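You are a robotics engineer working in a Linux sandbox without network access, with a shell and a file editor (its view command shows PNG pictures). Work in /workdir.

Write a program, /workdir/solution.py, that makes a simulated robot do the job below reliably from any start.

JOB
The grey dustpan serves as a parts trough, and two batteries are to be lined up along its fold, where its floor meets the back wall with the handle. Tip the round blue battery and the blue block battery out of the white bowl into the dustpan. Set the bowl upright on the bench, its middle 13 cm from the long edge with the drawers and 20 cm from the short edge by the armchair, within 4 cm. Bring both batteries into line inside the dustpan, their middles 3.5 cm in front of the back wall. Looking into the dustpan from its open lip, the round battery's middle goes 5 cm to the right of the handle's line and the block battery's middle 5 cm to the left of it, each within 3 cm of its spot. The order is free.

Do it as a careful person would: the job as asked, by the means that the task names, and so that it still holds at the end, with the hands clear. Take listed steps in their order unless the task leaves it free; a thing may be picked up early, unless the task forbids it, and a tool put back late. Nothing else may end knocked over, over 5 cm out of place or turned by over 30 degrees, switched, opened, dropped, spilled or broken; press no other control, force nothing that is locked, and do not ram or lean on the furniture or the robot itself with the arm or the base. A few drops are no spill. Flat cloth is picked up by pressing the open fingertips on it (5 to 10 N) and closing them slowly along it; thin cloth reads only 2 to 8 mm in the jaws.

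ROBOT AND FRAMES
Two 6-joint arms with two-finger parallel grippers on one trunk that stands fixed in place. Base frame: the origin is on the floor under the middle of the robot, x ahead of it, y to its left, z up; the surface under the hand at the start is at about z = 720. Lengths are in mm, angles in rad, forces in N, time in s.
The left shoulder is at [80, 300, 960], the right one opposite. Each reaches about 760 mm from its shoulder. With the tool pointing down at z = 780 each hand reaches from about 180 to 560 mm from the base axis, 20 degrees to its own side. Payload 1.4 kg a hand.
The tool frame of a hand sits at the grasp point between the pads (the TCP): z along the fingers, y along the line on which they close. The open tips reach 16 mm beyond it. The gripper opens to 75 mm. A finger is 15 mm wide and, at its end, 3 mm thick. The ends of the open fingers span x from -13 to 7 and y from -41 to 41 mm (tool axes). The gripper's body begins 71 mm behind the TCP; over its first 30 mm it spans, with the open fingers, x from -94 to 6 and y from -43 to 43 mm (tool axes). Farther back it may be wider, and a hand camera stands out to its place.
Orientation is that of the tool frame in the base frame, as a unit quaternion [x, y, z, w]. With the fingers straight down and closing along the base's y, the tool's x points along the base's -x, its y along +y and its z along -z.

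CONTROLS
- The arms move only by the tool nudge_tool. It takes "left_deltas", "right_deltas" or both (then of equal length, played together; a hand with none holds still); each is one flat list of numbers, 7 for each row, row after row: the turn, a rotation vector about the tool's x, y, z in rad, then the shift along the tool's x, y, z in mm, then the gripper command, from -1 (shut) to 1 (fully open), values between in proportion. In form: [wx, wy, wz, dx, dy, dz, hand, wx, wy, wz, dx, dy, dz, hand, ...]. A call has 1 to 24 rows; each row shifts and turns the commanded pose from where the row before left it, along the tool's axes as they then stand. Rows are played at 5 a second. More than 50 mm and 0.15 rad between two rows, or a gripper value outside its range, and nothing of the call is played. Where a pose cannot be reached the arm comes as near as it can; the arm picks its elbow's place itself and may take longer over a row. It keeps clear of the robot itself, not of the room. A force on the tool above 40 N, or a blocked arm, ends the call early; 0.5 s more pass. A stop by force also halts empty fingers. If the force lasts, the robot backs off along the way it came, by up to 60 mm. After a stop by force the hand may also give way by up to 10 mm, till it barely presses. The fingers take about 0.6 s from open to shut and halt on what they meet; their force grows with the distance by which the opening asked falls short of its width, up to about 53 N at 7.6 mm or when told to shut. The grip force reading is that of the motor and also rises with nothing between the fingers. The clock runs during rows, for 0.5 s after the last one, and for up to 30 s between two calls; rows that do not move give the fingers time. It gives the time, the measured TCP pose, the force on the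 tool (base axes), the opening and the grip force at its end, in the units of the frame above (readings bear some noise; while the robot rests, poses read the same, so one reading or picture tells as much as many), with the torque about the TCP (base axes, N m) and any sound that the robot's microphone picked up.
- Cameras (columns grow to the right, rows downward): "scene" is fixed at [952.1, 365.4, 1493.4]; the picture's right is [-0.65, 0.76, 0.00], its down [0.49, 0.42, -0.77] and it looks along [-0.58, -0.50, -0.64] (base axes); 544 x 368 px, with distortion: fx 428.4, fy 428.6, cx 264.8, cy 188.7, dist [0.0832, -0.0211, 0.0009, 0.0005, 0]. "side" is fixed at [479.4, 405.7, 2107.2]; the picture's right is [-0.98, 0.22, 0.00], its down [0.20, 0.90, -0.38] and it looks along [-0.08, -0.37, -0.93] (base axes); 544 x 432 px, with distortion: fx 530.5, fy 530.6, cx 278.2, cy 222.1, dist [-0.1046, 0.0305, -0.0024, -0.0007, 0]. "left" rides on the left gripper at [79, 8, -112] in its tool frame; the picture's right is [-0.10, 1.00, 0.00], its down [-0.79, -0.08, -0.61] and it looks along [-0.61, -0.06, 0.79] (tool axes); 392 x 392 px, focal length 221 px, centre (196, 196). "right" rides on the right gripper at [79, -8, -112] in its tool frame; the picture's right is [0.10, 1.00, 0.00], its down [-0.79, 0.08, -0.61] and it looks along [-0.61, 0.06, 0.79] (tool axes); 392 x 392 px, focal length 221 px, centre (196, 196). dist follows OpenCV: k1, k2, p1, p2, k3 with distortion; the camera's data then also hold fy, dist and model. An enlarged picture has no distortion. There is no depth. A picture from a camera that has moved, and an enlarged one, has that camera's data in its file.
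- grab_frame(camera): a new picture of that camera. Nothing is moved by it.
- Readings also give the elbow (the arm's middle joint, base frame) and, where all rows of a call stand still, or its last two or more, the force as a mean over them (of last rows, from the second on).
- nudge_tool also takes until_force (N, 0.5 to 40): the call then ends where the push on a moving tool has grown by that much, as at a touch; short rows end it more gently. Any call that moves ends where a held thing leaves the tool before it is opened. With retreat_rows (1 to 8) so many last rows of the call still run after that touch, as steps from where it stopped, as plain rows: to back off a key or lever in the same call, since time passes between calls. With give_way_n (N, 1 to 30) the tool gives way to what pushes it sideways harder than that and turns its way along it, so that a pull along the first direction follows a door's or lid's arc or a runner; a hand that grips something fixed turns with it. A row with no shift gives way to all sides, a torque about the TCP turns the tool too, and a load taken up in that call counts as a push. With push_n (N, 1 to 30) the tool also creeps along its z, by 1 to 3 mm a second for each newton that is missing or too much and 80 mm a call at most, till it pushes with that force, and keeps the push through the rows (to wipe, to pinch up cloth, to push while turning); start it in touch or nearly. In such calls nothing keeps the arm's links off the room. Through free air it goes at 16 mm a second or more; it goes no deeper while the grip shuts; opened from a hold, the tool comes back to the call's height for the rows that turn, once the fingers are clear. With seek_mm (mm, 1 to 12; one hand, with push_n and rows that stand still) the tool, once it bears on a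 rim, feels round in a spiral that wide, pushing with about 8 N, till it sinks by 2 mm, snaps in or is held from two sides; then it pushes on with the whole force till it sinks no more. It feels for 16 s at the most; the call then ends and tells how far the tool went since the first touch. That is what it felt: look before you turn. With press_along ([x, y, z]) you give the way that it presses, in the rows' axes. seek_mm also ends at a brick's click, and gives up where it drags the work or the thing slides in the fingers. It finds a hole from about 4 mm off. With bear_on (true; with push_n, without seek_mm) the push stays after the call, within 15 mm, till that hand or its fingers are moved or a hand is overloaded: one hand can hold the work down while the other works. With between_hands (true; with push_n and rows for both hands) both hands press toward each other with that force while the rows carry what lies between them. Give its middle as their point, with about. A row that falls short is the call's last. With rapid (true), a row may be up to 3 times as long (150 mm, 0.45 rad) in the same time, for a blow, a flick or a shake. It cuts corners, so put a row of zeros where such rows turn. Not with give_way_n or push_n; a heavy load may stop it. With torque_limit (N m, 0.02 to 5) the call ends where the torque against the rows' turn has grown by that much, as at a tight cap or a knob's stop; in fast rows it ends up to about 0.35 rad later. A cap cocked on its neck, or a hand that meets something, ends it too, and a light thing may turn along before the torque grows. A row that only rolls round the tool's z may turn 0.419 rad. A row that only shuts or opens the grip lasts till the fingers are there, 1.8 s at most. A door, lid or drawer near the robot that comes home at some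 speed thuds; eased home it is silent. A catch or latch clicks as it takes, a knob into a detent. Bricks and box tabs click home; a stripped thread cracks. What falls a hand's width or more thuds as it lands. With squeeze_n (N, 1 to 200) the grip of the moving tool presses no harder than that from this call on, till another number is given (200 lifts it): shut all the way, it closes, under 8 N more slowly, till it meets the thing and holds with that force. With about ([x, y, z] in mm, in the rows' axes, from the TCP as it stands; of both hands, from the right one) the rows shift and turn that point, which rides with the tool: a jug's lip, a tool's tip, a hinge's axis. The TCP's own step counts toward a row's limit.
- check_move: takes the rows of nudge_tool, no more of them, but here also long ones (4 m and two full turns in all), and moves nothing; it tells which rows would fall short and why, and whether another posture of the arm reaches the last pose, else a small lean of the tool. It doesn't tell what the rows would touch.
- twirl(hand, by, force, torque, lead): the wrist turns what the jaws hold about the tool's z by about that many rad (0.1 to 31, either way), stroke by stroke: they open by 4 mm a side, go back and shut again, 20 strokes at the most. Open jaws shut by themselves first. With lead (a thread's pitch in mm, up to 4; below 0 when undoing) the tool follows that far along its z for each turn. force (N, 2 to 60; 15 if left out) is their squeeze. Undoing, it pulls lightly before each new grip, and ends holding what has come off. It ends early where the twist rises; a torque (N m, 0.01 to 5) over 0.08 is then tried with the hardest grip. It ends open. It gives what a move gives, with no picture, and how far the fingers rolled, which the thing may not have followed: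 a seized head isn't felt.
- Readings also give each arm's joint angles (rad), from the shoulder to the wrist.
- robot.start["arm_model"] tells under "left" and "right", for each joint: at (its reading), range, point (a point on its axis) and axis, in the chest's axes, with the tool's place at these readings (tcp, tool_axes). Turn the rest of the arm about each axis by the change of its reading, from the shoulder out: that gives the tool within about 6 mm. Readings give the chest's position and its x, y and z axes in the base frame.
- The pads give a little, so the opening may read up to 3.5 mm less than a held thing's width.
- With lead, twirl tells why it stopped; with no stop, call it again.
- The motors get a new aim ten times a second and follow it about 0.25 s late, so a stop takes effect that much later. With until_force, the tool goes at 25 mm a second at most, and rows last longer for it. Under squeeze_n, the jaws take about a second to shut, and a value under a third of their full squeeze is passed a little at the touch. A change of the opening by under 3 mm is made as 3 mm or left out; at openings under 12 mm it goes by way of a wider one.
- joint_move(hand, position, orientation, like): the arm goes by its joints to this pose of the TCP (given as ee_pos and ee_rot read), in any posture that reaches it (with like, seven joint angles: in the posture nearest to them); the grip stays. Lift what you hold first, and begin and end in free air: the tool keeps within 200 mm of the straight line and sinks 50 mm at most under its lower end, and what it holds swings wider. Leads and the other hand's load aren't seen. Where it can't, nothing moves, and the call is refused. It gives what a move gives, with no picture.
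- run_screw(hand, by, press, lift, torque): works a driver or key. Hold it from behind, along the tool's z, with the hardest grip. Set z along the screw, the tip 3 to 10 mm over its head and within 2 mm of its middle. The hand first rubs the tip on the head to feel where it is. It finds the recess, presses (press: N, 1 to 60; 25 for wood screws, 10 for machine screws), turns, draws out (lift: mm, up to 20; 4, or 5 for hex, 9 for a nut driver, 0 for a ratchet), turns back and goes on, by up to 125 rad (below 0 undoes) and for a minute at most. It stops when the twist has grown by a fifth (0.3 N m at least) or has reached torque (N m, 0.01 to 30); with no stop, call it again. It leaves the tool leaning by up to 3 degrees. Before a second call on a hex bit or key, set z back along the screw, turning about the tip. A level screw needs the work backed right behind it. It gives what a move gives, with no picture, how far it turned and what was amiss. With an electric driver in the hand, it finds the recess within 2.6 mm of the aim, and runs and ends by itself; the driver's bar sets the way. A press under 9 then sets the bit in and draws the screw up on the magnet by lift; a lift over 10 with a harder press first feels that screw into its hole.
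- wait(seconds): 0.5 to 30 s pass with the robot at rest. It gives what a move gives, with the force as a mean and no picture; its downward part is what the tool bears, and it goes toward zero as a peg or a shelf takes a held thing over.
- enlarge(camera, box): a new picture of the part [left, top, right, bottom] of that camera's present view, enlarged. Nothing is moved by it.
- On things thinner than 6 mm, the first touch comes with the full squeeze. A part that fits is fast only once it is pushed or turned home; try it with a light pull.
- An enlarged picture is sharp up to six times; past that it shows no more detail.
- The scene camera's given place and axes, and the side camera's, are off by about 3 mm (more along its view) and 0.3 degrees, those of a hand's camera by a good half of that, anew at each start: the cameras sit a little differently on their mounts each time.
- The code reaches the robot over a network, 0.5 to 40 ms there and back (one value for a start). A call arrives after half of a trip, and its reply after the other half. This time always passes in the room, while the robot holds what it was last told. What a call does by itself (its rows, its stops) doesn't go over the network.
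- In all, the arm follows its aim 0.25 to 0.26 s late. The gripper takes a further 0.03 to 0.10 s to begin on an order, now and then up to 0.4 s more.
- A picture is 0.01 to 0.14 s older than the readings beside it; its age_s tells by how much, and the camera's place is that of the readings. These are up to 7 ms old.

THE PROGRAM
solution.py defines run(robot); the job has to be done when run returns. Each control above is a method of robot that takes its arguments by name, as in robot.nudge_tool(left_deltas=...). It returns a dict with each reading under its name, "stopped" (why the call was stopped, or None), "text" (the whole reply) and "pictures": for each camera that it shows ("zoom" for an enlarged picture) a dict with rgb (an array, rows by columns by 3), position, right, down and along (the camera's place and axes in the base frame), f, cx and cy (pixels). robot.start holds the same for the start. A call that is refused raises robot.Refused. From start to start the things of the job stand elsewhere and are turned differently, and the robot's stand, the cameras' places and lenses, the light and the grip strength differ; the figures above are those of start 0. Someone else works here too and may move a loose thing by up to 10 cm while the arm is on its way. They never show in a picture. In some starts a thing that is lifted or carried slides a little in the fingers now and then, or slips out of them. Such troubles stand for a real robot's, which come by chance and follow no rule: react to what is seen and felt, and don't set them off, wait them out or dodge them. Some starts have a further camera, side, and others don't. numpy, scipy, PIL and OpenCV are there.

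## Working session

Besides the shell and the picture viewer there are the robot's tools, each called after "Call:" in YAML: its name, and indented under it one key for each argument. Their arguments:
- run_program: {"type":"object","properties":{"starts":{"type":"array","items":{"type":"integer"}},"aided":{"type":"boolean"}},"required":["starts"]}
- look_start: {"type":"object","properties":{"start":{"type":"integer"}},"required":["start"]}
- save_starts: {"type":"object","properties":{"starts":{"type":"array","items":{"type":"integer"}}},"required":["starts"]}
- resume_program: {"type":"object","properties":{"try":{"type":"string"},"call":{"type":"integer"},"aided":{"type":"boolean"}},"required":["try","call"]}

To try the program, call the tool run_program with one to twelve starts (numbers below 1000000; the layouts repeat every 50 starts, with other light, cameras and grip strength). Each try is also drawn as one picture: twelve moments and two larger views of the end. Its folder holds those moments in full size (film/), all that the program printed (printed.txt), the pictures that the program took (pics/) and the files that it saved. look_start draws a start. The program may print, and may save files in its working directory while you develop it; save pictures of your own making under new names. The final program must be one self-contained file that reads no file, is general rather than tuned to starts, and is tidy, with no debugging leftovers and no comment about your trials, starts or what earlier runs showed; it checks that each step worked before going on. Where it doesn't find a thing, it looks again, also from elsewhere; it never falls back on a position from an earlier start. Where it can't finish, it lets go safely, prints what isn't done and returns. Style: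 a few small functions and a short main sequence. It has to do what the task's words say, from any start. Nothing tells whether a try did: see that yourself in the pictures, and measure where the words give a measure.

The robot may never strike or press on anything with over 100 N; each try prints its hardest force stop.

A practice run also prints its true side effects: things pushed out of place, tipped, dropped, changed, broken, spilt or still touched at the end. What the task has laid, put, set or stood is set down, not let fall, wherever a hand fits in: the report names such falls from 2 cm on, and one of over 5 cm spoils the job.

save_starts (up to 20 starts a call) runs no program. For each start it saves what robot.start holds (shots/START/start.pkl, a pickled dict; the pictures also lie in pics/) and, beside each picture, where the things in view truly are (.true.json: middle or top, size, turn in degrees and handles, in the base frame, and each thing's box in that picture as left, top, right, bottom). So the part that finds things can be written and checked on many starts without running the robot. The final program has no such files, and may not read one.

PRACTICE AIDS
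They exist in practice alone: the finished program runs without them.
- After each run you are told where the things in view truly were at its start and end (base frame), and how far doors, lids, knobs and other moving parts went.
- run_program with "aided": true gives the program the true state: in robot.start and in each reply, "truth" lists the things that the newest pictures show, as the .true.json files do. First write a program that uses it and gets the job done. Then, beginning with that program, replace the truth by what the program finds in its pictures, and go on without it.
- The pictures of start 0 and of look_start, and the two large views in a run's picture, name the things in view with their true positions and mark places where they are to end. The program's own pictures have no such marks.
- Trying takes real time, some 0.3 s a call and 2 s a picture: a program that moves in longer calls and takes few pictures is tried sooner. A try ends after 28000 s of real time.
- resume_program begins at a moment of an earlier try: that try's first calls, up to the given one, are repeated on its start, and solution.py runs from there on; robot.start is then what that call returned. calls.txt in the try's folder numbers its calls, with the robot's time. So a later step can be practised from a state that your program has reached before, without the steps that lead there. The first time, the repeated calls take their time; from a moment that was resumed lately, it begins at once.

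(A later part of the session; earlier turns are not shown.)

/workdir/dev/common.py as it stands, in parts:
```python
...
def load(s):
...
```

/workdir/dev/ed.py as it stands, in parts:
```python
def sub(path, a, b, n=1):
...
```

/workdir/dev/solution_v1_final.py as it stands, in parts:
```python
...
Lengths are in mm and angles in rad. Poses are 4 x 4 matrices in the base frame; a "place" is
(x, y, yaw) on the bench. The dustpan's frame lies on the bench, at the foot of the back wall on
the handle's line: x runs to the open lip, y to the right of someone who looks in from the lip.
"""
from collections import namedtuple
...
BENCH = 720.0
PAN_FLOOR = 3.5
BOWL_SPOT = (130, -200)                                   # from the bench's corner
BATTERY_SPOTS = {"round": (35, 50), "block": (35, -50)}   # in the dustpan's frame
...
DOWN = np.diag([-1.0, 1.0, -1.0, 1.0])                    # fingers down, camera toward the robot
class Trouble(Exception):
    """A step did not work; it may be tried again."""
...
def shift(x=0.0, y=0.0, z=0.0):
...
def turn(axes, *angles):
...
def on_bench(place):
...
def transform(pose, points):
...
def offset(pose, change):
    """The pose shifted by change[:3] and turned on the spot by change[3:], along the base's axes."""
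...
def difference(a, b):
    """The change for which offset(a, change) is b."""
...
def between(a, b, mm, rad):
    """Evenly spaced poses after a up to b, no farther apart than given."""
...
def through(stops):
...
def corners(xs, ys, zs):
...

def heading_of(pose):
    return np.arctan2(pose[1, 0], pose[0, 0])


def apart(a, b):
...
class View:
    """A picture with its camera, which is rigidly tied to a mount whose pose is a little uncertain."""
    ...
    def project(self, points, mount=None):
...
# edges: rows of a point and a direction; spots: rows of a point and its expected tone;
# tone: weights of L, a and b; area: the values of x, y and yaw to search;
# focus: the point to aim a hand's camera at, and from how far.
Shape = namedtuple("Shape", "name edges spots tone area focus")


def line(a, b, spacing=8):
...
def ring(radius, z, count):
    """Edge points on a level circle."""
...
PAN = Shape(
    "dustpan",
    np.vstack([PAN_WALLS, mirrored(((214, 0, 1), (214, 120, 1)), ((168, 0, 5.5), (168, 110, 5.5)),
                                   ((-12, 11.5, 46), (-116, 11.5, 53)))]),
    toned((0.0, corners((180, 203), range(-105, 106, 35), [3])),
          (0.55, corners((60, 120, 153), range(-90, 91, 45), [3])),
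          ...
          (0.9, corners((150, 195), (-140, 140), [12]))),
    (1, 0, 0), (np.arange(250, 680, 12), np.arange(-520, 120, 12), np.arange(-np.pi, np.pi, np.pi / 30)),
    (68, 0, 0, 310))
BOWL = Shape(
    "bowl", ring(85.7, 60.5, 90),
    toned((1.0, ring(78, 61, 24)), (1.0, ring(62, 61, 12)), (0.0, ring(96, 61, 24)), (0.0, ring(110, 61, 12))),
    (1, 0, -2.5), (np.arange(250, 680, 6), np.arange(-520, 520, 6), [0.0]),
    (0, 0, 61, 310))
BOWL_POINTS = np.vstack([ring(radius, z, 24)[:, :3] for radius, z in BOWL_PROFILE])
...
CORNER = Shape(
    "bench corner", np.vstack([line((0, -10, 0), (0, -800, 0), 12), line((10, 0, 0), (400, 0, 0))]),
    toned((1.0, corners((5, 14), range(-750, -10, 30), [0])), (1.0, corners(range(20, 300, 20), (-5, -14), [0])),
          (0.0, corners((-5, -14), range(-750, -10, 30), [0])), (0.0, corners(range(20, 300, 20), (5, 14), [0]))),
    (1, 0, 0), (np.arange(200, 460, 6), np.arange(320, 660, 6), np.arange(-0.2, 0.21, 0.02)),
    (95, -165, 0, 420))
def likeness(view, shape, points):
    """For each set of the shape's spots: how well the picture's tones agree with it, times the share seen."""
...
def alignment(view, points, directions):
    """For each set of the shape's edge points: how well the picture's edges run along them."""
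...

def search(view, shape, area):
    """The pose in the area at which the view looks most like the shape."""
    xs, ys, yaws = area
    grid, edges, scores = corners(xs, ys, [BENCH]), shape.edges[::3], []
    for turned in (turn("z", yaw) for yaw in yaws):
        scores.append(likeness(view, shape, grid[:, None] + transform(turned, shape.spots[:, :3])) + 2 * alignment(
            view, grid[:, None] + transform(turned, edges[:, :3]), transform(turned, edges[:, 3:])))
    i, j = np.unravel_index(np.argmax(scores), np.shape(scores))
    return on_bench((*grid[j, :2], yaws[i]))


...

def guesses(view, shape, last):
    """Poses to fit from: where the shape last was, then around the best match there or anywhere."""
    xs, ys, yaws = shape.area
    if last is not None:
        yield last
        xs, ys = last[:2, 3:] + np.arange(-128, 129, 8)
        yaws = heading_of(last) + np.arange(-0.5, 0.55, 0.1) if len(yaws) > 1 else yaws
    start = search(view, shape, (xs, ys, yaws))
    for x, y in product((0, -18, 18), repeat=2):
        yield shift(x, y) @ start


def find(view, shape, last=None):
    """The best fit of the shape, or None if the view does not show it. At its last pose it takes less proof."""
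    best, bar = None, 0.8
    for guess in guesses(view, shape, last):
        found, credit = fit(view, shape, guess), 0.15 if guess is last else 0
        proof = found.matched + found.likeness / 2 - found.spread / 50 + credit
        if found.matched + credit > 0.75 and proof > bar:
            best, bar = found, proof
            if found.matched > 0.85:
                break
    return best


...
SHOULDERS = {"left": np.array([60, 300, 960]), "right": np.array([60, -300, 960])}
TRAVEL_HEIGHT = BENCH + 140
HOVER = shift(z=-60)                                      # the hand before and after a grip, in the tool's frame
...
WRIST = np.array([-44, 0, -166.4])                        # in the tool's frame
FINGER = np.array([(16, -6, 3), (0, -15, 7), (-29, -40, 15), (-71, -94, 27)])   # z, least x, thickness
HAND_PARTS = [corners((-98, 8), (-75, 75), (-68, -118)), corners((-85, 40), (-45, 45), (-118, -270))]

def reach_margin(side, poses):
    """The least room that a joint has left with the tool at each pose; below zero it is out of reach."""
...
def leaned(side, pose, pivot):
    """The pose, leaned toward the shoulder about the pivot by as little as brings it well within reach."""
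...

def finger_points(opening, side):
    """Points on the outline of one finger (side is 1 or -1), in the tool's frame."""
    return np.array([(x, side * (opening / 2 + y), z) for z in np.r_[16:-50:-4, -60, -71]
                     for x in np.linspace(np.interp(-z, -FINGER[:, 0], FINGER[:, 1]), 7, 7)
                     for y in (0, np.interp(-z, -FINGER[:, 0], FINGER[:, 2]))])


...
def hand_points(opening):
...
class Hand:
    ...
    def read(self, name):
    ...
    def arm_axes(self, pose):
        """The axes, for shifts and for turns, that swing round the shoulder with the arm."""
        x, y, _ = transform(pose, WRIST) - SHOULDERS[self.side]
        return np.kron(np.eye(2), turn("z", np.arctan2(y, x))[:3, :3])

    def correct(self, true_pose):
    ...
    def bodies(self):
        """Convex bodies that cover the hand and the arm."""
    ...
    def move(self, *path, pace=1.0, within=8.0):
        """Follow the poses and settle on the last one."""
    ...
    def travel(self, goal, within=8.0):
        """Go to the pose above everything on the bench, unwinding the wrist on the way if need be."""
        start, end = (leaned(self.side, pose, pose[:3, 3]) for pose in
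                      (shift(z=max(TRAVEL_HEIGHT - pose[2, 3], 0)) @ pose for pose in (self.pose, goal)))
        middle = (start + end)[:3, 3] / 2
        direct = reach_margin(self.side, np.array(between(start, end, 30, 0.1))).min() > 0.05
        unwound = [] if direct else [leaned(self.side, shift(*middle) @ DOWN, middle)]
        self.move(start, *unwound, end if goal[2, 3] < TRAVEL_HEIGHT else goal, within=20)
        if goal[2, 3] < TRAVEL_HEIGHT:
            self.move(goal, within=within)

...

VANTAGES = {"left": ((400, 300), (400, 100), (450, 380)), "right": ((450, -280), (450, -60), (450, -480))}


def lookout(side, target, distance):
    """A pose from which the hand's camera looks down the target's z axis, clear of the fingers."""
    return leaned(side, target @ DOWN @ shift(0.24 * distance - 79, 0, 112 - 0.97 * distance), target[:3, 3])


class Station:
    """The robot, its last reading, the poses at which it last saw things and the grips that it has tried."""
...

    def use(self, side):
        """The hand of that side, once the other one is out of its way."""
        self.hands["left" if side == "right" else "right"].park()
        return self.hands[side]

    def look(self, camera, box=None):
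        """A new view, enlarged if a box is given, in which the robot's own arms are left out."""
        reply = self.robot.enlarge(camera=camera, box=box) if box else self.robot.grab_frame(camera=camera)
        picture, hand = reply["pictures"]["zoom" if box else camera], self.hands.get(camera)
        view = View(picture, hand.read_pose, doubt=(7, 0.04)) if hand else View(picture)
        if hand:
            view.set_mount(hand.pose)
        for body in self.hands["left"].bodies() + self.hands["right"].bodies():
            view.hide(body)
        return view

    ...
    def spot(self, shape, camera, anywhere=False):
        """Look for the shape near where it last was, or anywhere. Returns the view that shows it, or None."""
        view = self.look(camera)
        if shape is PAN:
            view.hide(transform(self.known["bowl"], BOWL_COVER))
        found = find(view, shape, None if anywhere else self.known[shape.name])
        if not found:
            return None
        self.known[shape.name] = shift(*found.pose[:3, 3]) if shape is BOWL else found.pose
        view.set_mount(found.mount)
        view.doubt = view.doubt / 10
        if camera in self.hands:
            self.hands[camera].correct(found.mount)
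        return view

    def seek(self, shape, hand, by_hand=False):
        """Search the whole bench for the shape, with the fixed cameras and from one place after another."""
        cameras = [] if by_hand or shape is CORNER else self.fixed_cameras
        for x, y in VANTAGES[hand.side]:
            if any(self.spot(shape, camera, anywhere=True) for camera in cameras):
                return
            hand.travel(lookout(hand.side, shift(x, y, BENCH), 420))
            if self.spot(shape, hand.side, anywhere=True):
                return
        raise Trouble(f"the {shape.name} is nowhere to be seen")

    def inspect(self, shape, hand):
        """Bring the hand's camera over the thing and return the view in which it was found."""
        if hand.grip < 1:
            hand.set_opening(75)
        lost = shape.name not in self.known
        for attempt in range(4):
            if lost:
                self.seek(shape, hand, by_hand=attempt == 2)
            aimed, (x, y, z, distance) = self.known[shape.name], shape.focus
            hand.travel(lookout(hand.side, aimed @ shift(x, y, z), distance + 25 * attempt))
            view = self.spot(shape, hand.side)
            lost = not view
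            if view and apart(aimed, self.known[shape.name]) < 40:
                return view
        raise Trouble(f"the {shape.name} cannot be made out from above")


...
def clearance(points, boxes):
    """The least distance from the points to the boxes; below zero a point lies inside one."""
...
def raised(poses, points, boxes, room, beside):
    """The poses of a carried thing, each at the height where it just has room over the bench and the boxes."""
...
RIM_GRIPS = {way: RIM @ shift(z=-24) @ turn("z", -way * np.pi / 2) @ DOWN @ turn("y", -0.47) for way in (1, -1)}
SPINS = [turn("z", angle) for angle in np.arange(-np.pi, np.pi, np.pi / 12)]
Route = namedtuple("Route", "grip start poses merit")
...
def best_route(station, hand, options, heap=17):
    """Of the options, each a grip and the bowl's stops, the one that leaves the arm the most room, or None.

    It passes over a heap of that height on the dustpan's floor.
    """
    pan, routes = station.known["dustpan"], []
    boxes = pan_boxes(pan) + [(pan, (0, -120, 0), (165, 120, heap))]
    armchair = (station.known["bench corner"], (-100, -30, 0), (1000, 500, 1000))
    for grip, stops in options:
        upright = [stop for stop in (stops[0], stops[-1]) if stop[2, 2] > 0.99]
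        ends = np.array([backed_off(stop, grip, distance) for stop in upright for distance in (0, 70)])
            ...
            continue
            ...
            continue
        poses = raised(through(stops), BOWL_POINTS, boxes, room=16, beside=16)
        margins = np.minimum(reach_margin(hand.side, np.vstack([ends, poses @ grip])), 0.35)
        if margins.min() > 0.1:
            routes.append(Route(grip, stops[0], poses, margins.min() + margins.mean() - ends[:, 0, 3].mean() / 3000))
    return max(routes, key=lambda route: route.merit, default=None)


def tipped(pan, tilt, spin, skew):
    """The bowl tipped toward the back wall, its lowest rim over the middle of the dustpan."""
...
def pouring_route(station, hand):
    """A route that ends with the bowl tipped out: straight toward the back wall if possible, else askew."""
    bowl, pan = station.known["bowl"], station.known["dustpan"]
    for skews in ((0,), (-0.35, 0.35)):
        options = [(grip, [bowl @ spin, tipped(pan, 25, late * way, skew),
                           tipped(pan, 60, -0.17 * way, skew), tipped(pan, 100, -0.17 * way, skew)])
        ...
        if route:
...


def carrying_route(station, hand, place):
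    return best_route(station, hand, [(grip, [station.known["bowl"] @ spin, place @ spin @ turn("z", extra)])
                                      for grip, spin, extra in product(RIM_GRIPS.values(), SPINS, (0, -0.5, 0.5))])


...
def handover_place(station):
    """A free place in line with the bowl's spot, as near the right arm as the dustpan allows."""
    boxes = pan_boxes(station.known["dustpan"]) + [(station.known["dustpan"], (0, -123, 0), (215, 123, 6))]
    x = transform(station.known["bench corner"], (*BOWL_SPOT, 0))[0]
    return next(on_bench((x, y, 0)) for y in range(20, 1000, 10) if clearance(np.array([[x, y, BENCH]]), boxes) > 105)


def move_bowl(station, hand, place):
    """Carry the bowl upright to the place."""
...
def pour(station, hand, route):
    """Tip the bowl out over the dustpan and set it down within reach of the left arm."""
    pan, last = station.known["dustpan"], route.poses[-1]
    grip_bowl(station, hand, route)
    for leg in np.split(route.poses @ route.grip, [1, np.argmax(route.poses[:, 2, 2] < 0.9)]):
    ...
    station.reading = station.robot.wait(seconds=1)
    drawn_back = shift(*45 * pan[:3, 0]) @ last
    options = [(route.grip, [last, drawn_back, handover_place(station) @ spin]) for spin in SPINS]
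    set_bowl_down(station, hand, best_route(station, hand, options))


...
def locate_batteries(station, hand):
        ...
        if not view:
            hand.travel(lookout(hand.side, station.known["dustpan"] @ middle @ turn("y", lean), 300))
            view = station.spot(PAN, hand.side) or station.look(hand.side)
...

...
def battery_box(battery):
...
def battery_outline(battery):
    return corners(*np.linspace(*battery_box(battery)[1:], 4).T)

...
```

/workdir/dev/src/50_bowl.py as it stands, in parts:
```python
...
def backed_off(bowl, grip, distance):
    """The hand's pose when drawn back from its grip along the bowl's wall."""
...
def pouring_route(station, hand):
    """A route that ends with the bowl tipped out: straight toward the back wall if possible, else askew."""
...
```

View /workdir/dev/a.png

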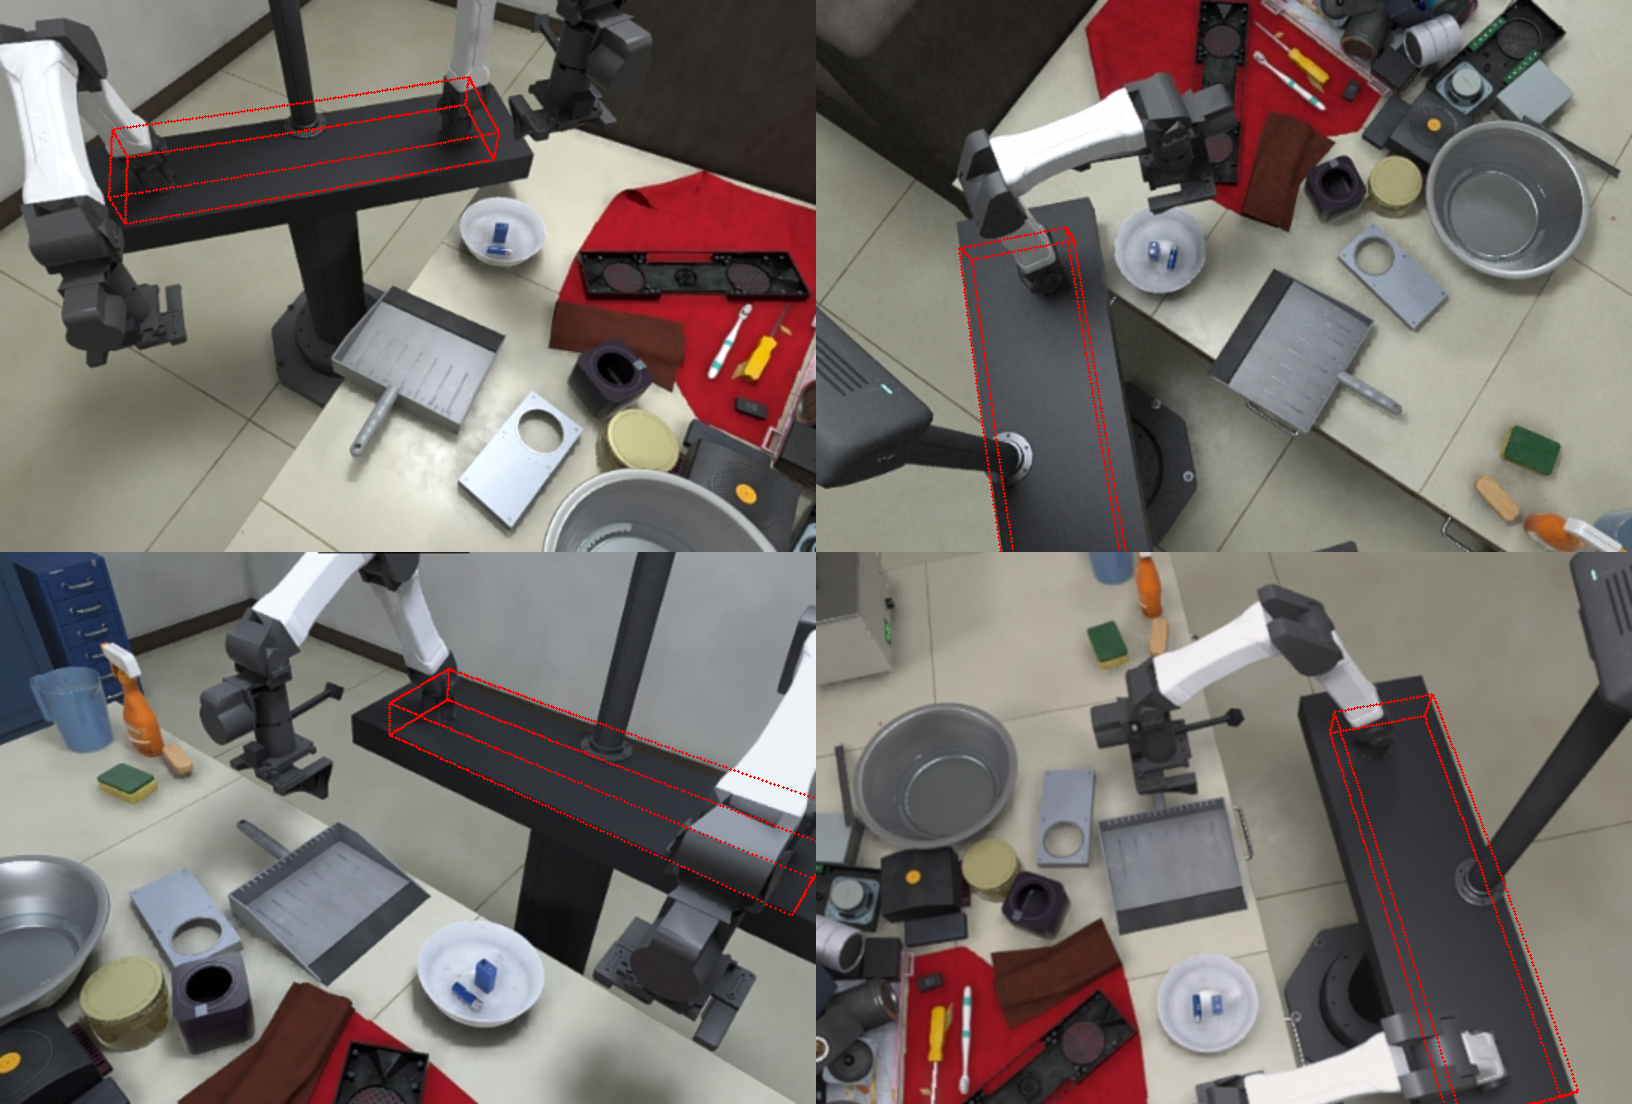

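```bash
cd /workdir/dev; python - <<'E'
import pickle
s=pickle.load(open('/workdir/shots/40/start.pkl','rb'))
print(s['arm_model']['left']['range']); print(s['arm_model']['left']['point'])
E
```

```text
[[-2.58309, 3.01942], [-1.53589, 2.05949], [0.0, 0.0], [0.03491, 3.05433], [-1.53589, 1.53589], [0.03491, 3.10669], [-2.05949, 2.05949]]
[[60.0, 300.0, -40.9], [79.6, 304.0, 0.0], [79.6, 304.0, 0.0], [84.4, 304.9, 264.0], [326.6, 354.1, 314.3], [365.4, 362.0, 240.3], [326.7, 354.5, 205.0]]
```

```bash
cd /workdir/dev; cat > t41.py <<'E'
from lib import *
from scipy.optimize import least_squares
V={(st,c):View(pickle.load(open(f'/workdir/shots/{st}/start.pkl','rb'))['pictures'][c]) for st in (0,40) for c in ('scene','side')}
obs=[(40,'scene',1,1,1,533,149),(40,'scene',1,1,0,529,172),(40,'side',1,1,1,273,198),(40,'side',0,1,1,142,207),(40,'side',1,1,0,281,215),
(0,'scene',1,-1,1,352,163),(0,'scene',1,-1,0,354,189),(0,'scene',0,-1,1,436,117),(0,'side',1,-1,1,485,145),(0,'side',0,-1,1,607,125),(0,'side',1,-1,0,482,163)]
def r(p): return np.concatenate([(V[s,c].project(np.array([p[a],b*p[2],p[3+h]]))+.5)*1.5-(u,v) for s,c,a,b,h,u,v in obs])
o=least_squares(r,[-70,120,370,820,890]); print(o.x,o.fun.round(1))
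E
python t41.py
```

```text
[-73.88 165.87 428.1  805.49 871.19] [ 0.2  1.  -2.4  2.7 -0.2 -2.2 -1.1 14.3 -2.  -6.2 -0.8 -3.9 -1.2 -0.8 -7.7 -0.1  0.2 -0.2 -0.1 -1.8  0.6  1.8]
```

```bash
cd /workdir/dev; cat > t42.py <<'E'
from lib import *
import time
class S: pass
class H:
    def __init__(s,side): s.side=side
R=turn('z',np.pi/4)
st=S(); st.known={'bench corner':R@on_bench((320,490,0)),'dustpan':R@on_bench((460,-301,np.pi/2)),'bowl':on_bench((270,338,0))}
st.known['dustpan']=on_bench((550,40,np.radians(137)))
pan=st.known['dustpan']
for bowl in ((270,338),(316,258)):
  st.known['bowl']=b=on_bench((*bowl,0))
  for side in ('left','right'):
    for skew in (0,-.35,.35,-.7,.7,-1.05,1.05,-1.4,1.4,-1.75,1.75):
        options = [(grip, [b @ spin, tipped(pan, 25, late * way, skew), tipped(pan, 60, -0.17 * way, skew), tipped(pan, 100, -0.17 * way, skew)])
                   for (way, grip), spin, late in product(RIM_GRIPS.items(), SPINS, (-0.17, 0.3, 0.8))]
        r=best_route(st,H(side),options,heap=PAN_FLOOR)
        if r: print(bowl,side,skew,round(r.merit,2),(r.start@r.grip)[:3,3].round(), reach_margin(side,r.poses@r.grip).min().round(2), 'lip heights',[ (round(np.degrees(np.arccos(p[2,2]))),round(transform(p,ring(86,61,48)[:,:3])[:,2].min()-720)) for p in r.poses if p[2,2]<.8][::2])
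E
python t42.py
```

```text
(270, 338) left -1.4 0.52 [250. 412. 758.] 0.26 lip heights [(39, 63), (46, 48), (53, 33), (60, 32), (73, 28), (87, 26), (100, 19)]
(270, 338) left -1.75 0.62 [250. 412. 758.] 0.37 lip heights [(39, 65), (46, 55), (53, 46), (60, 38), (73, 28), (87, 26), (100, 19)]
(316, 258) left -1.4 0.5 [316. 335. 758.] 0.26 lip heights [(39, 63), (46, 48), (53, 33), (60, 32), (73, 28), (87, 26), (100, 19)]
(316, 258) left -1.75 0.59 [316. 335. 758.] 0.45 lip heights [(40, 63), (50, 45), (60, 38), (73, 28), (87, 26), (100, 19)]
```

```bash
cd /workdir/dev; cat ed.py; cat > e50.py <<'E'
from ed import sub
G,V,A,S,B,T,L,M=['src/'+n+'.py' for n in '10_geometry 20_vision 30_arms 40_station 50_bowl 60_batteries 70_lineup 90_main'.split()]
sub(G,'''def heading_of(pose):''','''def lattice(low, high, count):
    """Points all through the box between two opposite corners."""
    return corners(*np.linspace(low, high, count).T)


def heading_of(pose):''')
sub(G,'''(x, y, yaw) on the bench. The dustpan's frame lies on the bench, at the foot of the back wall on
the handle's line: x runs to the open lip, y to the right of someone who looks in from the lip.
''','''(x, y, yaw) on the bench. The bench's frame lies at its corner by the armchair: x runs along the
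short edge, y along the long edge and off the bench. The dustpan's frame lies on the bench, at the
foot of the back wall on the handle's line: x runs to the open lip, y to the right of someone who
looks in from the lip.
''')
sub(G,"# from the bench's corner","# in the bench's frame")
# ---- vision
sub(V,'''# tone: weights of L, a and b; area: the values of x, y and yaw to search;
''','''# tone: weights of L, a and b; area: the values of x, y and yaw to search, in the bench's frame
# or, for the bench itself, in each of the STANDS;
''')
sub(V,'''Shape = namedtuple("Shape", "name edges spots tone area focus")
''','''Shape = namedtuple("Shape", "name edges spots tone area focus")
STANDS = [on_bench((0, 0, yaw)) for yaw in np.arange(-1, 1.01, 0.02)]   # how the bench may be turned to the robot
''')
sub(V,"(np.arange(250, 680, 12), np.arange(-520, 120, 12),","(np.arange(-30, 350, 12), np.arange(-1050, -330, 12),")
sub(V,"(np.arange(250, 680, 6), np.arange(-520, 520, 6), [0.0])","(np.arange(-30, 350, 6), np.arange(-1000, 0, 6), [0.0])")
sub(V,"np.arange(320, 660, 6), np.arange(-0.2, 0.21, 0.02))","np.arange(320, 660, 6), [0.0])")
sub(V,'''def search(view, shape, area):
    """The pose in the area at which the view looks most like the shape."""
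    xs, ys, yaws = area
    grid, edges, scores = corners(xs, ys, [BENCH]), shape.edges[::3], []
    for turned in (turn("z", yaw) for yaw in yaws):
        scores.append(likeness(view, shape, grid[:, None] + transform(turned, shape.spots[:, :3])) + 2 * alignment(
            view, grid[:, None] + transform(turned, edges[:, :3]), transform(turned, edges[:, 3:])))
    i, j = np.unravel_index(np.argmax(scores), np.shape(scores))
    return on_bench((*grid[j, :2], yaws[i]))
''','''def search(view, shape, frames, area):
    """The pose, in the area of one of the frames, at which the view looks most like the shape."""
    xs, ys, yaws = area
    steps, edges, options = corners(xs, ys, [0]), shape.edges[::3], []
    for frame, yaw in product(frames, yaws):
        grid, turned = transform(frame, steps)[:, None], turn("z", heading_of(frame) + yaw)
        scores = likeness(view, shape, grid + transform(turned, shape.spots[:, :3]))
        scores += 2 * alignment(view, grid + transform(turned, edges[:, :3]), transform(turned, edges[:, 3:]))
        options.append((scores.max(), *grid[scores.argmax(), 0, :2], heading_of(turned)))
    return on_bench(max(options)[1:])
''')
sub(V,'''def guesses(view, shape, last):
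    """Poses to fit from: where the shape last was, then around the best match there or anywhere."""
    xs, ys, yaws = shape.area
    if last is not None:
        yield last
        xs, ys = last[:2, 3:] + np.arange(-128, 129, 8)
        yaws = heading_of(last) + np.arange(-0.5, 0.55, 0.1) if len(yaws) > 1 else yaws
    start = search(view, shape, (xs, ys, yaws))
''','''def guesses(view, shape, last, frames):
    """Poses to fit from: where the shape last was, then around the best match there or in the frames."""
    area, steps = shape.area, np.arange(-128, 129, 8)
    if last is not None:
        yield last
        frames, area = [last], (steps, steps, [0.0] if shape is BOWL else np.arange(-0.5, 0.55, 0.1))
    start = search(view, shape, frames, area)
''')
sub(V,"def find(view, shape, last=None):","def find(view, shape, last=None, frames=()):")
sub(V,"guesses(view, shape, last):\n        found","guesses(view, shape, last, frames):\n        found")
# ---- arms
sub(A,'''TRAVEL_HEIGHT =''','''TRUNK = (-75, -430, 808), (166, 430, 872)                 # the beam that bears the arms
TRAVEL_HEIGHT =''')
sub(A,"HAND_PARTS = [corners((-98, 8), (-75, 75), (-68, -118)), corners((-85, 40), (-45, 45), (-118, -270))]",
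      "HAND_PARTS = [lattice((-98, -75, -118), (8, 75, -68), 3), lattice((-85, -45, -270), (40, 45, -118), 3)]")
sub(A,'''def finger_points(''','''def bearing(side, pose):
    """How far the arm is swung round its shoulder with the tool at the pose."""
    x, y, _ = transform(pose, WRIST) - SHOULDERS[side]
    return np.arctan2(y, x)


def swing(side, start, end):
    """Poses from start to end, along which the arm swings round its shoulder and its wrist does not wind up."""
    shoulder, ends = shift(*SHOULDERS[side]), []
    for pose in (start, end):
        angle = bearing(side, pose)
        ends.append(np.r_[angle, difference(DOWN, np.linalg.inv(shoulder @ turn("z", angle)) @ pose)])
    return [shoulder @ turn("z", state[0]) @ offset(DOWN, state[1:]) for state in np.linspace(*ends, 5)]


def finger_points(''')
sub(A,'''        x, y, _ = transform(pose, WRIST) - SHOULDERS[self.side]
        return np.kron(np.eye(2), turn("z", np.arctan2(y, x))[:3, :3])
''','''        return np.kron(np.eye(2), turn("z", bearing(self.side, pose))[:3, :3])
''')
sub(A,'''        """Go to the pose above everything on the bench, unwinding the wrist on the way if need be."""
        start, end = (leaned(self.side, pose, pose[:3, 3]) for pose in
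                      (shift(z=max(TRAVEL_HEIGHT - pose[2, 3], 0)) @ pose for pose in (self.pose, goal)))
        middle = (start + end)[:3, 3] / 2
        direct = reach_margin(self.side, np.array(between(start, end, 30, 0.1))).min() > 0.05
        unwound = [] if direct else [leaned(self.side, shift(*middle) @ DOWN, middle)]
        self.move(start, *unwound, end if goal[2, 3] < TRAVEL_HEIGHT else goal, within=20)
''','''        """Go to the pose, passing above everything on the bench."""
        ends = (shift(z=max(TRAVEL_HEIGHT - pose[2, 3], 0)) @ pose for pose in (self.pose, goal))
        *way, above = (leaned(self.side, pose, pose[:3, 3]) for pose in swing(self.side, *ends))
        self.move(*way, above if goal[2, 3] < TRAVEL_HEIGHT else goal, within=20)
''')
# ---- station
sub(S,'''VANTAGES = {"left": ((400, 300), (400, 100), (450, 380)), "right": ((450, -280), (450, -60), (450, -480))}


''','')
sub(S,'''    return leaned(side, target @ DOWN @ shift(0.24 * distance - 79, 0, 112 - 0.97 * distance), target[:3, 3])
''','''    above = DOWN @ shift(0.24 * distance - 79, 0, 112 - 0.97 * distance)
    options = [leaned(side, target @ turn("z", yaw) @ above, target[:3, 3]) for yaw in (0, np.pi)]
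    return max(options, key=lambda pose: min(reach_margin(side, pose), 0.1))
''')
sub(S,'''    def use(self, side):
        """The hand of that side, once the other one is out of its way."""
        self.hands["left" if side == "right" else "right"].park()
        return self.hands[side]
''','''    def nearest(self, pose):
        """The hand whose shoulder is nearer to the pose."""
        return self.hands["left" if pose[1, 3] > 0 else "right"]

    def park(self, but=None):
        for hand in self.hands.values():
            if hand is not but:
                hand.park()

    def aim(self, hand, target, distance):
        """Bring the hand's camera over the target, once the other hand is out of its way."""
        self.park(but=hand)
        hand.travel(lookout(hand.side, target, distance))
''')
sub(S,"in which the robot's own arms are left out","in which the robot's own body is left out")
sub(S,'''for body in self.hands["left"].bodies() + self.hands["right"].bodies():''','''for body in self.hands["left"].bodies() + self.hands["right"].bodies() + [lattice(*TRUNK, 12)]:''')
sub(S,'''        found = find(view, shape, None if anywhere else self.known[shape.name])
''','''        frames = STANDS if shape is CORNER else [self.known["bench corner"]]
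        found = find(view, shape, None if anywhere else self.known[shape.name], frames)
''')
sub(S,'''    def seek(self, shape, hand, by_hand=False):
        """Search the whole bench for the shape, with the fixed cameras and from one place after another."""
        cameras = [] if by_hand or shape is CORNER else self.fixed_cameras
        for x, y in VANTAGES[hand.side]:
            if any(self.spot(shape, camera, anywhere=True) for camera in cameras):
                return
            hand.travel(lookout(hand.side, shift(x, y, BENCH), 420))
''','''    def vantages(self, shape):
        """Places to look from: round the robot for the bench's corner, along the bench for the things on it."""
        if shape is CORNER:
            return [on_bench((0, 0, yaw)) @ shift(400, 300) for yaw in (0, 0.8, -0.4, 0.2, -0.8)]
        return [self.known["bench corner"] @ shift(130, y) for y in np.quantile(shape.area[1], (0.5, 0.2, 0.8))]

    def seek(self, shape, by_hand=False):
        """Search the whole bench for the shape, with the fixed cameras and then from one place after another."""
        if not by_hand and shape is not CORNER:
            self.park()
            if any(self.spot(shape, camera, anywhere=True) for camera in self.fixed_cameras):
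                return
        for vantage in self.vantages(shape):
            hand = self.nearest(vantage)
            self.aim(hand, vantage, 420)
''')
sub(S,'''        lost = shape.name not in self.known
''','''        lost = False
''')
sub(S,"self.seek(shape, hand, by_hand=attempt == 2)","self.seek(shape, by_hand=attempt == 2)")
sub(S,"hand.travel(lookout(hand.side, aimed @ shift(x, y, z), distance + 25 * attempt))","self.aim(hand, aimed @ shift(x, y, z), distance + 25 * attempt)")
sub(T,'''hand.travel(lookout(hand.side, station.known["dustpan"] @ middle @ turn("y", lean), 300))''','''station.aim(hand, station.known["dustpan"] @ middle @ turn("y", lean), 300)''')
sub(L,"corners(*np.linspace(*battery_box(battery)[1:], 4).T)","lattice(*battery_box(battery)[1:], 4)")
# ---- bowl
sub(B,'''    pan, routes = station.known["dustpan"], []
''','''    pan, bench, routes = station.known["dustpan"], station.known["bench corner"], []
''')
sub(B,'''    armchair = (station.known["bench corner"], (-100, -30, 0), (1000, 500, 1000))
''','''    armchair, trunk = (bench, (-100, -30, 0), (1000, 500, 1000)), (np.eye(4), *TRUNK)
''')
sub(B,'''        margins = np.minimum(reach_margin(hand.side, np.vstack([ends, poses @ grip])), 0.35)
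        if margins.min() > 0.1:
            routes.append(Route(grip, stops[0], poses, margins.min() + margins.mean() - ends[:, 0, 3].mean() / 3000))
''','''        path = np.vstack([ends, poses @ grip])
        rooms = [min(clearance(transform(pose, hand_points(40)), [trunk]) / 200, 0.35) for pose in path]
        margins = np.minimum(reach_margin(hand.side, path), rooms)
        beside = np.array([min(clearance(transform(pose, BOWL_POINTS), [trunk]), 30) for pose in poses])
        depth = (np.linalg.inv(bench) @ ends)[:, 0, 3].mean()
        if margins.min() > 0.1:
            routes.append(Route(grip, stops[0], poses, margins.min() + margins.mean() + beside.mean() / 100 - depth / 3000))
''')
sub(B,'''    """A route that ends with the bowl tipped out: straight toward the back wall if possible, else askew."""
    bowl, pan = station.known["bowl"], station.known["dustpan"]
    for skews in ((0,), (-0.35, 0.35)):
''','''    """A route that ends with the bowl tipped out, as straight toward the back wall as the arm can manage.

    It is only a little askew if the other arm could still bring the bowl nearer.
    """
    bowl, pan = station.known["bowl"], station.known["dustpan"]
    at_hand = station.nearest(bowl) is hand or apart(bowl, handover_place(station)) < 30
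    for skews in ({-skew, skew} for skew in np.arange(0, 1.8 if at_hand else 0.5, 0.35)):
''')
sub(B,'''    return best_route(station, hand, [(grip, [station.known["bowl"] @ spin, place @ spin @ turn("z", extra)])
                                      for grip, spin, extra in product(RIM_GRIPS.values(), SPINS, (0, -0.5, 0.5))])
''','''    """A route that takes the bowl upright to the place, bending away from the trunk where that is in the way."""
    bowl, inward, options = station.known["bowl"], station.known["bench corner"][:3, 0], []
    for grip, spin, extra in product(RIM_GRIPS.values(), SPINS, (0, -0.5, 0.5)):
        start, end = bowl @ spin, place @ spin @ turn("z", extra)
        options.append((grip, [start, end]))
    return best_route(station, hand, options)
''')
sub(B,'''    """A free place in line with the bowl's spot, as near the right arm as the dustpan allows."""
''','''    """A free place in line with the bowl's spot, as near the middle between the arms as the dustpan allows."""
''')
sub(B,'''    x = transform(station.known["bench corner"], (*BOWL_SPOT, 0))[0]
    return next(on_bench((x, y, 0)) for y in range(20, 1000, 10) if clearance(np.array([[x, y, BENCH]]), boxes) > 105)
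''','''    place = station.known["bench corner"] @ shift(*BOWL_SPOT)
    while place[1, 3] > 25 and clearance(transform(place, [(0, -10, 0)]), boxes) > 105:
        place = place @ shift(y=-10)
    return place
''')
sub(B,'''    """Tip the bowl out over the dustpan and set it down within reach of the left arm."""
    pan, last = station.known["dustpan"], route.poses[-1]
''','''    """Tip the bowl out over the dustpan and set it down beside it."""
''')
sub(B,'''    drawn_back = shift(*45 * pan[:3, 0]) @ last
    options = [(route.grip, [last, drawn_back, handover_place(station) @ spin]) for spin in SPINS]
''','''    last, place = route.poses[-1], handover_place(station)
    options = [(route.grip, [last, last @ shift(z=-45), place @ spin]) for spin in SPINS]
''')
E
python e50.py && echo ok
```

```text
def sub(path, a, b, n=1):
    path='/workdir/dev/'+path; s=open(path).read(); assert a in s, (path,a); open(path,'w').write(s.replace(a,b,n))Traceback (most recent call last):
  File "/workdir/dev/e50.py", line 166, in <module>
    sub(T,'''hand.travel(lookout(hand.side, station.known["dustpan"] @ middle @ turn("y", lean), 300))''','''station.aim(hand, station.known["dustpan"] @ middle @ turn("y", lean), 300)''')
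    ~~~^^^^^^^^^^^^^^^^^^^^^^^^^^^^^^^^^^^^^^^^^^^^^^^^^^^^^^^^^^^^^^^^^^^^^^^^^^^^^^^^^^^^^^^^^^^^^^^^^^^^^^^^^^^^^^^^^^^^^^^^^^^^^^^^^^^^^^^^^^^^^^^^^^^^^^^^^^^^^^^^^^^^^^^^^^^^^^^^^^^^^
  File "/workdir/dev/ed.py", line 2, in sub
    path='/workdir/dev/'+path; s=open(path).read(); assert a in s, (path,a); open(path,'w').write(s.replace(a,b,n))
                                                           ^^^^^^
AssertionError: ('/workdir/dev/src/60_batteries.py', 'hand.travel(lookout(hand.side, station.known["dustpan"] @ middle @ turn("y", lean), 300))')
```

```bash
cd /workdir/dev; cp src_bak2/*.py src/; python - <<'E'
s=open('e50.py').read()
s=s.replace("sub(T,'''hand.travel(lookout","sub(L,'''hand.travel(lookout")
a=s.index("sub(B,'''        margins = np.minimum(reach_margin(hand.side, np.vstack([ends, poses @ grip]))"); b=s.index("sub(B,'''    \"\"\"A route that ends with the bowl tipped out: straight")
s=s[:a]+'''sub(B,"""        poses = raised(through(stops), BOWL_POINTS, boxes, room=16, beside=16)
        margins = np.minimum(reach_margin(hand.side, np.vstack([ends, poses @ grip])), 0.35)
        if margins.min() > 0.1:
            routes.append(Route(grip, stops[0], poses, margins.min() + margins.mean() - ends[:, 0, 3].mean() / 3000))
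""","""        way = [stops[0], *(skirting(pose, bench[:3, 0]) for pose in through(stops)[1:-1]), stops[-1]]
        poses = raised(way, BOWL_POINTS, boxes, room=16, beside=16)
        path = np.vstack([ends, poses @ grip])
        rooms = [min(clearance(transform(pose, hand_points(40)), [TRUNK]) / 200, 0.35) for pose in path]
        margins, depth = np.minimum(reach_margin(hand.side, path), rooms), (np.linalg.inv(bench) @ ends)[:, 0, 3].mean()
        if margins.min() > 0.1:
            routes.append(Route(grip, stops[0], poses, margins.min() + margins.mean() - depth / 3000))
""")
sub(B,"""def best_route(""",\'\'\'def skirting(bowl, inward):
    """The bowl's pose, moved inward over the bench until it is well beside the trunk."""
    while clearance(np.array([[*bowl[:2, 3], BENCH + 100]]), [TRUNK]) < 110:
        bowl = shift(*5 * inward) @ bowl
    return bowl


def best_route(\'\'\')
'''+s[b:]
a=s.index("sub(B,'''    return best_route(station, hand, [(grip, [station.known"); b=s.index("sub(B,'''    \"\"\"A free place in line")
s=s[:a]+s[b:]
a=s.index("sub(B,'''    armchair ="); b=s.index('sub(B,"""        poses = raised')
s=s[:a]+s[b:]
s=s.replace("TRUNK = (-75, -430, 808), (166, 430, 872)                 # the beam that bears the arms","TRUNK = np.eye(4), (-75, -430, 808), (166, 430, 872)      # the box round the beam that bears the arms").replace("lattice(*TRUNK, 12)","lattice(*TRUNK[1:], 12)")
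s+='''
sub(B,\'\'\'def move_bowl(station, hand, place):
    """Carry the bowl upright to the place."""
    before = station.known["bowl"]
\'\'\',\'\'\'def move_bowl(station, place):
    """Carry the bowl upright to the place or, if neither arm can, to where the arms hand it over."""
    before = station.known["bowl"]
    hands = sorted(station.hands.values(), key=lambda hand: hand is not station.nearest((before + place) / 2))
    for place, hand in product((place, handover_place(station)), hands):
        if carrying_route(station, hand, place):
            break
\'\'\')
sub(M,\'\'\'    station.seek(CORNER, station.use("left"))
\'\'\',\'\'\'    for shape in (CORNER, BOWL, PAN):
        station.seek(shape)
\'\'\')
sub(M,\'\'\'    hand = station.use("right")
    station.seek(BOWL, hand)
\'\'\',\'\'\'    station.seek(BOWL)
    hand = station.nearest(station.known["dustpan"])
\'\'\')
sub(M,\'\'\'move_bowl(station, station.use("left"), handover_place(station))\'\'\',\'\'\'move_bowl(station, handover_place(station))\'\'\')
sub(M,\'\'\'    hand = station.use("left")
    seen =\'\'\',\'\'\'    hand = station.nearest(station.known["bench corner"] @ shift(*BOWL_SPOT))
    seen =\'\'\')
sub(M,\'\'\'    if carrying_route(station, hand, spot):
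        move_bowl(station, hand, spot)
    else:
        move_bowl(station, station.use("right"), handover_place(station))
\'\'\',\'\'\'    move_bowl(station, spot)
\'\'\')
sub(M,\'\'\'    hand = station.use("right")
    batteries\'\'\',\'\'\'    hand = station.nearest(station.known["dustpan"])
    batteries\'\'\')
sub(M,\'\'\'    for hand in station.hands.values():
        hand.park()
    return True\'\'\',\'\'\'    station.park()
    return True\'\'\')
'''
open('e50.py','w').write(s)
E
python e50.py && echo ok; grep -n "SHOULDERS\[self.side\]\|\.use(" src/*.py
```

```text
ok
src/30_arms.py:107:        links = (SHOULDERS[self.side], elbow), (elbow, transform(self.pose, WRIST + (0, 0, -74)))
src/30_arms.py:173:        rest = shift(*SHOULDERS[self.side] + (240, 0, 10)) @ DOWN
```

```bash
cd /workdir/dev; python - <<'E'
from ed import sub
B,M='src/50_bowl.py','src/90_main.py'
sub(B,'''def move_bowl(station, place):
    """Carry the bowl upright to the place or, if neither arm can, to where the arms hand it over."""
    before = station.known["bowl"]
    hands = sorted(station.hands.values(), key=lambda hand: hand is not station.nearest((before + place) / 2))
    for place, hand in product((place, handover_place(station)), hands):
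        if carrying_route(station, hand, place):
            break
''','''def carrier(station, place):
    """The hand that can carry the bowl to the place, the nearer one if both can; None if neither can."""
    nearer = station.nearest((station.known["bowl"] + place) / 2)
    return next((hand for hand in (nearer, *station.hands.values()) if carrying_route(station, hand, place)), None)


def move_bowl(station, place):
    """Carry the bowl upright to the place."""
    before, hand = station.known["bowl"], carrier(station, place)
    if not hand:
        raise Trouble("neither arm can carry the bowl there")
''')
sub(M,"move_bowl(station, spot)","move_bowl(station, spot if carrier(station, spot) else handover_place(station))")
E
cat > t43.py <<'E'
from lib import *
import time
class H:
    def __init__(s,side): s.side=side
class S:
    hands={k:H(k) for k in SHOULDERS}; nearest=Station.nearest
def sw(side,a,b):
    ends=(shift(z=max(TRAVEL_HEIGHT-p[2,3],0))@p for p in (a,b))
    w=[leaned(side,p,p[:3,3]) for p in swing(side,*ends)]
    P=np.array([a]+[q for x,y in zip([a]+w,w+[b]) for q in between(x,y,20,.1)])
    return '%.2f/%d'%(reach_margin(side,P).min(),min(clearance(transform(p,hand_points(75)),[TRUNK]) for p in P))
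for yaw,off,rev in [(45,(0,0),0),(45,(0,0),1),(-45,(0,0),0),(22,(0,0),0),(-22,(0,0),0),(0,(0,0),0),(0,(0,0),1),(0,(100,50),0),(0,(-50,-100),0),(0,(50,-100),1),(0,(0,100),0)]:
    t0=time.time()
    R=turn('z',np.radians(yaw))@shift(*off)
    st=S(); st.known={'bench corner':R@on_bench((320,490,0)),'dustpan':R@on_bench((460,-215,-np.pi/2) if rev else (460,-301,np.pi/2)),'bowl':shift(*(R@on_bench((449,84,0)))[:3,3])}
    pan=st.known['dustpan']; hand=st.nearest(pan); out=[yaw,off,rev,hand.side]
    lp=lookout(hand.side,pan@shift(68),310); lb=lookout(hand.side,st.known['bowl']@shift(z=61),310)
    out+=['pan look %.2f'%reach_margin(hand.side,lp),'flip' if lp[:3,0]@pan[:3,0]>0 else '',sw(hand.side,lp,lb)]
    r=pouring_route(st,hand)
    if not r:
        c=carrier(st,handover_place(st)); out+=['handover by',c and c.side]; st.known['bowl']=shift(*handover_place(st)[:3,3]); r=pouring_route(st,hand)
    if r:
        last=r.poses[-1]; out+=['pour skew %.2f'%np.arctan2(*(-(np.linalg.inv(pan)@last)[[1,0],2])),'merit %.2f'%r.merit,sw(hand.side,lb,backed_off(r.start,r.grip,70))]
        place=handover_place(st); r2=best_route(st,hand,[(r.grip,[last,last@shift(z=-45),place@s]) for s in SPINS]); out+=['down',r2 and round(r2.merit,2),place[:2,3].round()]
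    else: out+=['NO POUR']
    st.known['bowl']=shift(*handover_place(st)[:3,3]); spot=st.known['bench corner']@shift(*BOWL_SPOT); c=carrier(st,spot); out+=['away',c and c.side]
    if c:
        r=carrying_route(st,c,spot); lc=lookout(c.side,st.known['bench corner']@shift(95,-165),420); lb=lookout(c.side,st.known['bowl']@shift(z=61),310)
        out+=[round(r.merit,2),'corner look',lc[:3,3].round(),'%.2f'%reach_margin(c.side,lc),sw(c.side,lc,lb),sw(c.side,backed_off(shift(z=-20)@r.poses[-1],r.grip,65),lc)]
        if yaw==45: print([(*p[:2,3].round().tolist(),) for p in r.poses],(r.poses@r.grip)[[0,-1],:3,3].round())
    print(*out,'%.1fs'%(time.time()-t0))
E
python t43.py
```

```text
[(304.0, 332.0), (287.0, 350.0), (276.0, 374.0), (277.0, 409.0), (277.0, 444.0), (270.0, 472.0), (256.0, 493.0), (243.0, 514.0), (222.0, 528.0), (197.0, 538.0), (166.0, 541.0), (113.0, 523.0)] [[371. 294. 778.]
 [169. 576. 778.]]
45 (0, 0) 0 left pan look 0.31 flip 0.31/108 pour skew -1.05 merit 0.47 0.31/106 down 0.45 [304. 332.] away left 0.64 corner look [ 47. 421. 998.] 0.16 0.16/91 0.16/67 2.0s
[(304.0, 332.0), (287.0, 350.0), (276.0, 374.0), (277.0, 409.0), (277.0, 444.0), (270.0, 472.0), (256.0, 493.0), (243.0, 514.0), (222.0, 528.0), (197.0, 538.0), (166.0, 541.0), (113.0, 523.0)] [[378. 312. 778.]
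 [153. 589. 778.]]
45 (0, 0) 1 left pan look 0.40  0.31/108 pour skew -0.35 merit 0.66 0.31/103 down 0.64 [304. 332.] away left 0.63 corner look [ 47. 421. 998.] 0.16 0.16/91 0.16/69 1.4s
-45 (0, 0) 0 right pan look 0.42  0.32/29 pour skew -0.35 merit 0.40 0.32/82 down None [ 523. -113.] away right 0.69 corner look [ 430.  -88. 1000.] 0.39 0.38/256 0.39/154 1.7s
22 (0, 0) 0 right pan look 0.47  0.28/181 pour skew -0.00 merit 0.65 0.35/70 down 0.59 [410. 187.] away left 0.66 corner look [174. 396. 996.] 0.26 0.26/105 0.26/82 1.0s
-22 (0, 0) 0 right pan look 0.48  0.33/135 pour skew 0.00 merit 0.52 0.33/70 down 0.51 [492.  17.] away left 0.69 corner look [405. 182. 996.] 0.41 0.37/245 0.41/148 1.2s
0 (0, 0) 0 right pan look 0.32  0.28/237 pour skew -0.00 merit 0.62 0.58/79 down 0.62 [450.  20.] away left 0.69 corner look [ 335.  321. 1005.] 0.30 0.30/201 0.30/81 1.3s
0 (0, 0) 1 right pan look 0.36  0.36/237 pour skew -0.00 merit 0.52 0.40/97 down 0.49 [450.  20.] away left 0.69 corner look [ 335.  321. 1005.] 0.30 0.30/201 0.30/81 1.2s
0 (100, 50) 0 right pan look 0.48  0.31/260 pour skew -0.00 merit 0.69 0.33/174 down 0.69 [550.  70.] away left 0.69 corner look [408. 361. 996.] 0.42 0.42/262 0.42/172 0.9s
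0 (-50, -100) 0 right pan look 0.44  0.32/198 pour skew -0.00 merit 0.51 0.26/103 down 0.48 [400.  20.] away left 0.66 corner look [ 287.  239. 1005.] 0.28 0.28/163 0.28/100 1.1s
0 (50, -100) 1 right pan look 0.40  0.34/262 pour skew -0.00 merit 0.66 0.34/135 down 0.66 [500.  20.] away left 0.69 corner look [ 386.  236. 1005.] 0.27 0.27/244 0.27/127 1.0s
0 (0, 100) 0 right pan look 0.44  0.33/218 pour skew -0.00 merit 0.69 0.32/79 down 0.69 [450. 120.] away left 0.69 corner look [ 338.  406. 1005.] 0.30 0.30/203 0.30/73 1.0s
```

```bash
cd /workdir/dev; ./build.sh; cat build.sh; cat rep.py | head -30
```

```text
1280 solution.py
#!/bin/bash
cd /workdir; if [ "$1" = final ]; then cat dev/src/*.py > solution.py; else cat dev/src/*.py dev/tail.py > solution.py; fi; python3 -c "import ast;ast.parse(open('solution.py').read())"; wc -l solution.py
# summary of runs: python3 rep.py PREFIX [grep]
import glob,sys,re
for r in sorted(glob.glob('/workdir/runs/%s*'%sys.argv[1]),key=lambda r:(r[14:17],int(r.split('start')[-1]))):
    try: T=open(r+'/log.txt').read().split('\n')
    except: print(r,'no log'); continue
    print('==',r[14:],open(r+'/printed.txt').read().strip().replace('\n',' / ')[:400])
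    for l in T:
        if re.search(sys.argv[2] if len(sys.argv)>2 else '!!|NOT FOUND|transfer|batteries|Traceback',l) and not l.startswith('>'): print(l[:170])
```

Call:
run_program:
  starts: [40]
  aided: true

```text
start 40: the program ran to its end; ended at 295 s after 215 calls; force stops 0; side effects: none; picture: runs/036_start40/film.png
truly, at the start (base frame, mm): bowl middle [270.0, 338.0, 751.0], turned -112.0 degrees; dustpan middle [518.0, 70.0, 752.0], turned 137.0 degrees; aa battery middle [289.0, 330.0, 732.0], turned -112.0 degrees; dustpan top [490.0, 96.0, 725.0], turned 137.0 degrees; block battery middle [256.0, 344.0, 749.0], turned -112.0 degrees; towel middle [526.0, 468.0, 730.0], its own corners [[534.0, 599.0, 724.0], [651.0, 507.0, 723.0], [519.0, 340.0, 723.0], [432.0, 393.0, 724.0]], 43% lying open; nail brush middle [785.0, -233.0, 737.0], turned -60.0 degrees; speaker cabinet middle [617.0, 394.0, 760.0], turned -77.0 degrees
truly, at the end (base frame, mm): bowl middle [111.0, 533.0, 751.0], turned 30.0 degrees; dustpan middle [522.0, 68.0, 752.0], turned 136.0 degrees; aa battery middle [492.0, 24.0, 730.0], turned 47.0 degrees; dustpan top [495.0, 95.0, 725.0], turned 136.0 degrees; block battery middle [562.0, 96.0, 732.0], turned -43.0 degrees; towel middle [526.0, 468.0, 730.0], its own corners [[534.0, 599.0, 724.0], [651.0, 507.0, 723.0], [519.0, 340.0, 723.0], [432.0, 393.0, 724.0]], 43% lying open; speaker cabinet middle [617.0, 394.0, 760.0], turned -77.0 degrees; left bench drawer middle [233.0, 471.0, 586.0], slid to 0.0 (shut 0.0, open 330.0)
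truly, parts that move: left bench drawer slides from 0 (shut) to 330 (open) mm: 0 at the start, 0 to 0 on the way, 0 at the end; middle bench drawer slides from 0 (shut) to 330 (open) mm: 0 at the start, 0 to 0 on the way, 0 at the end
line_up: the fingers missed the round battery
Done.
```

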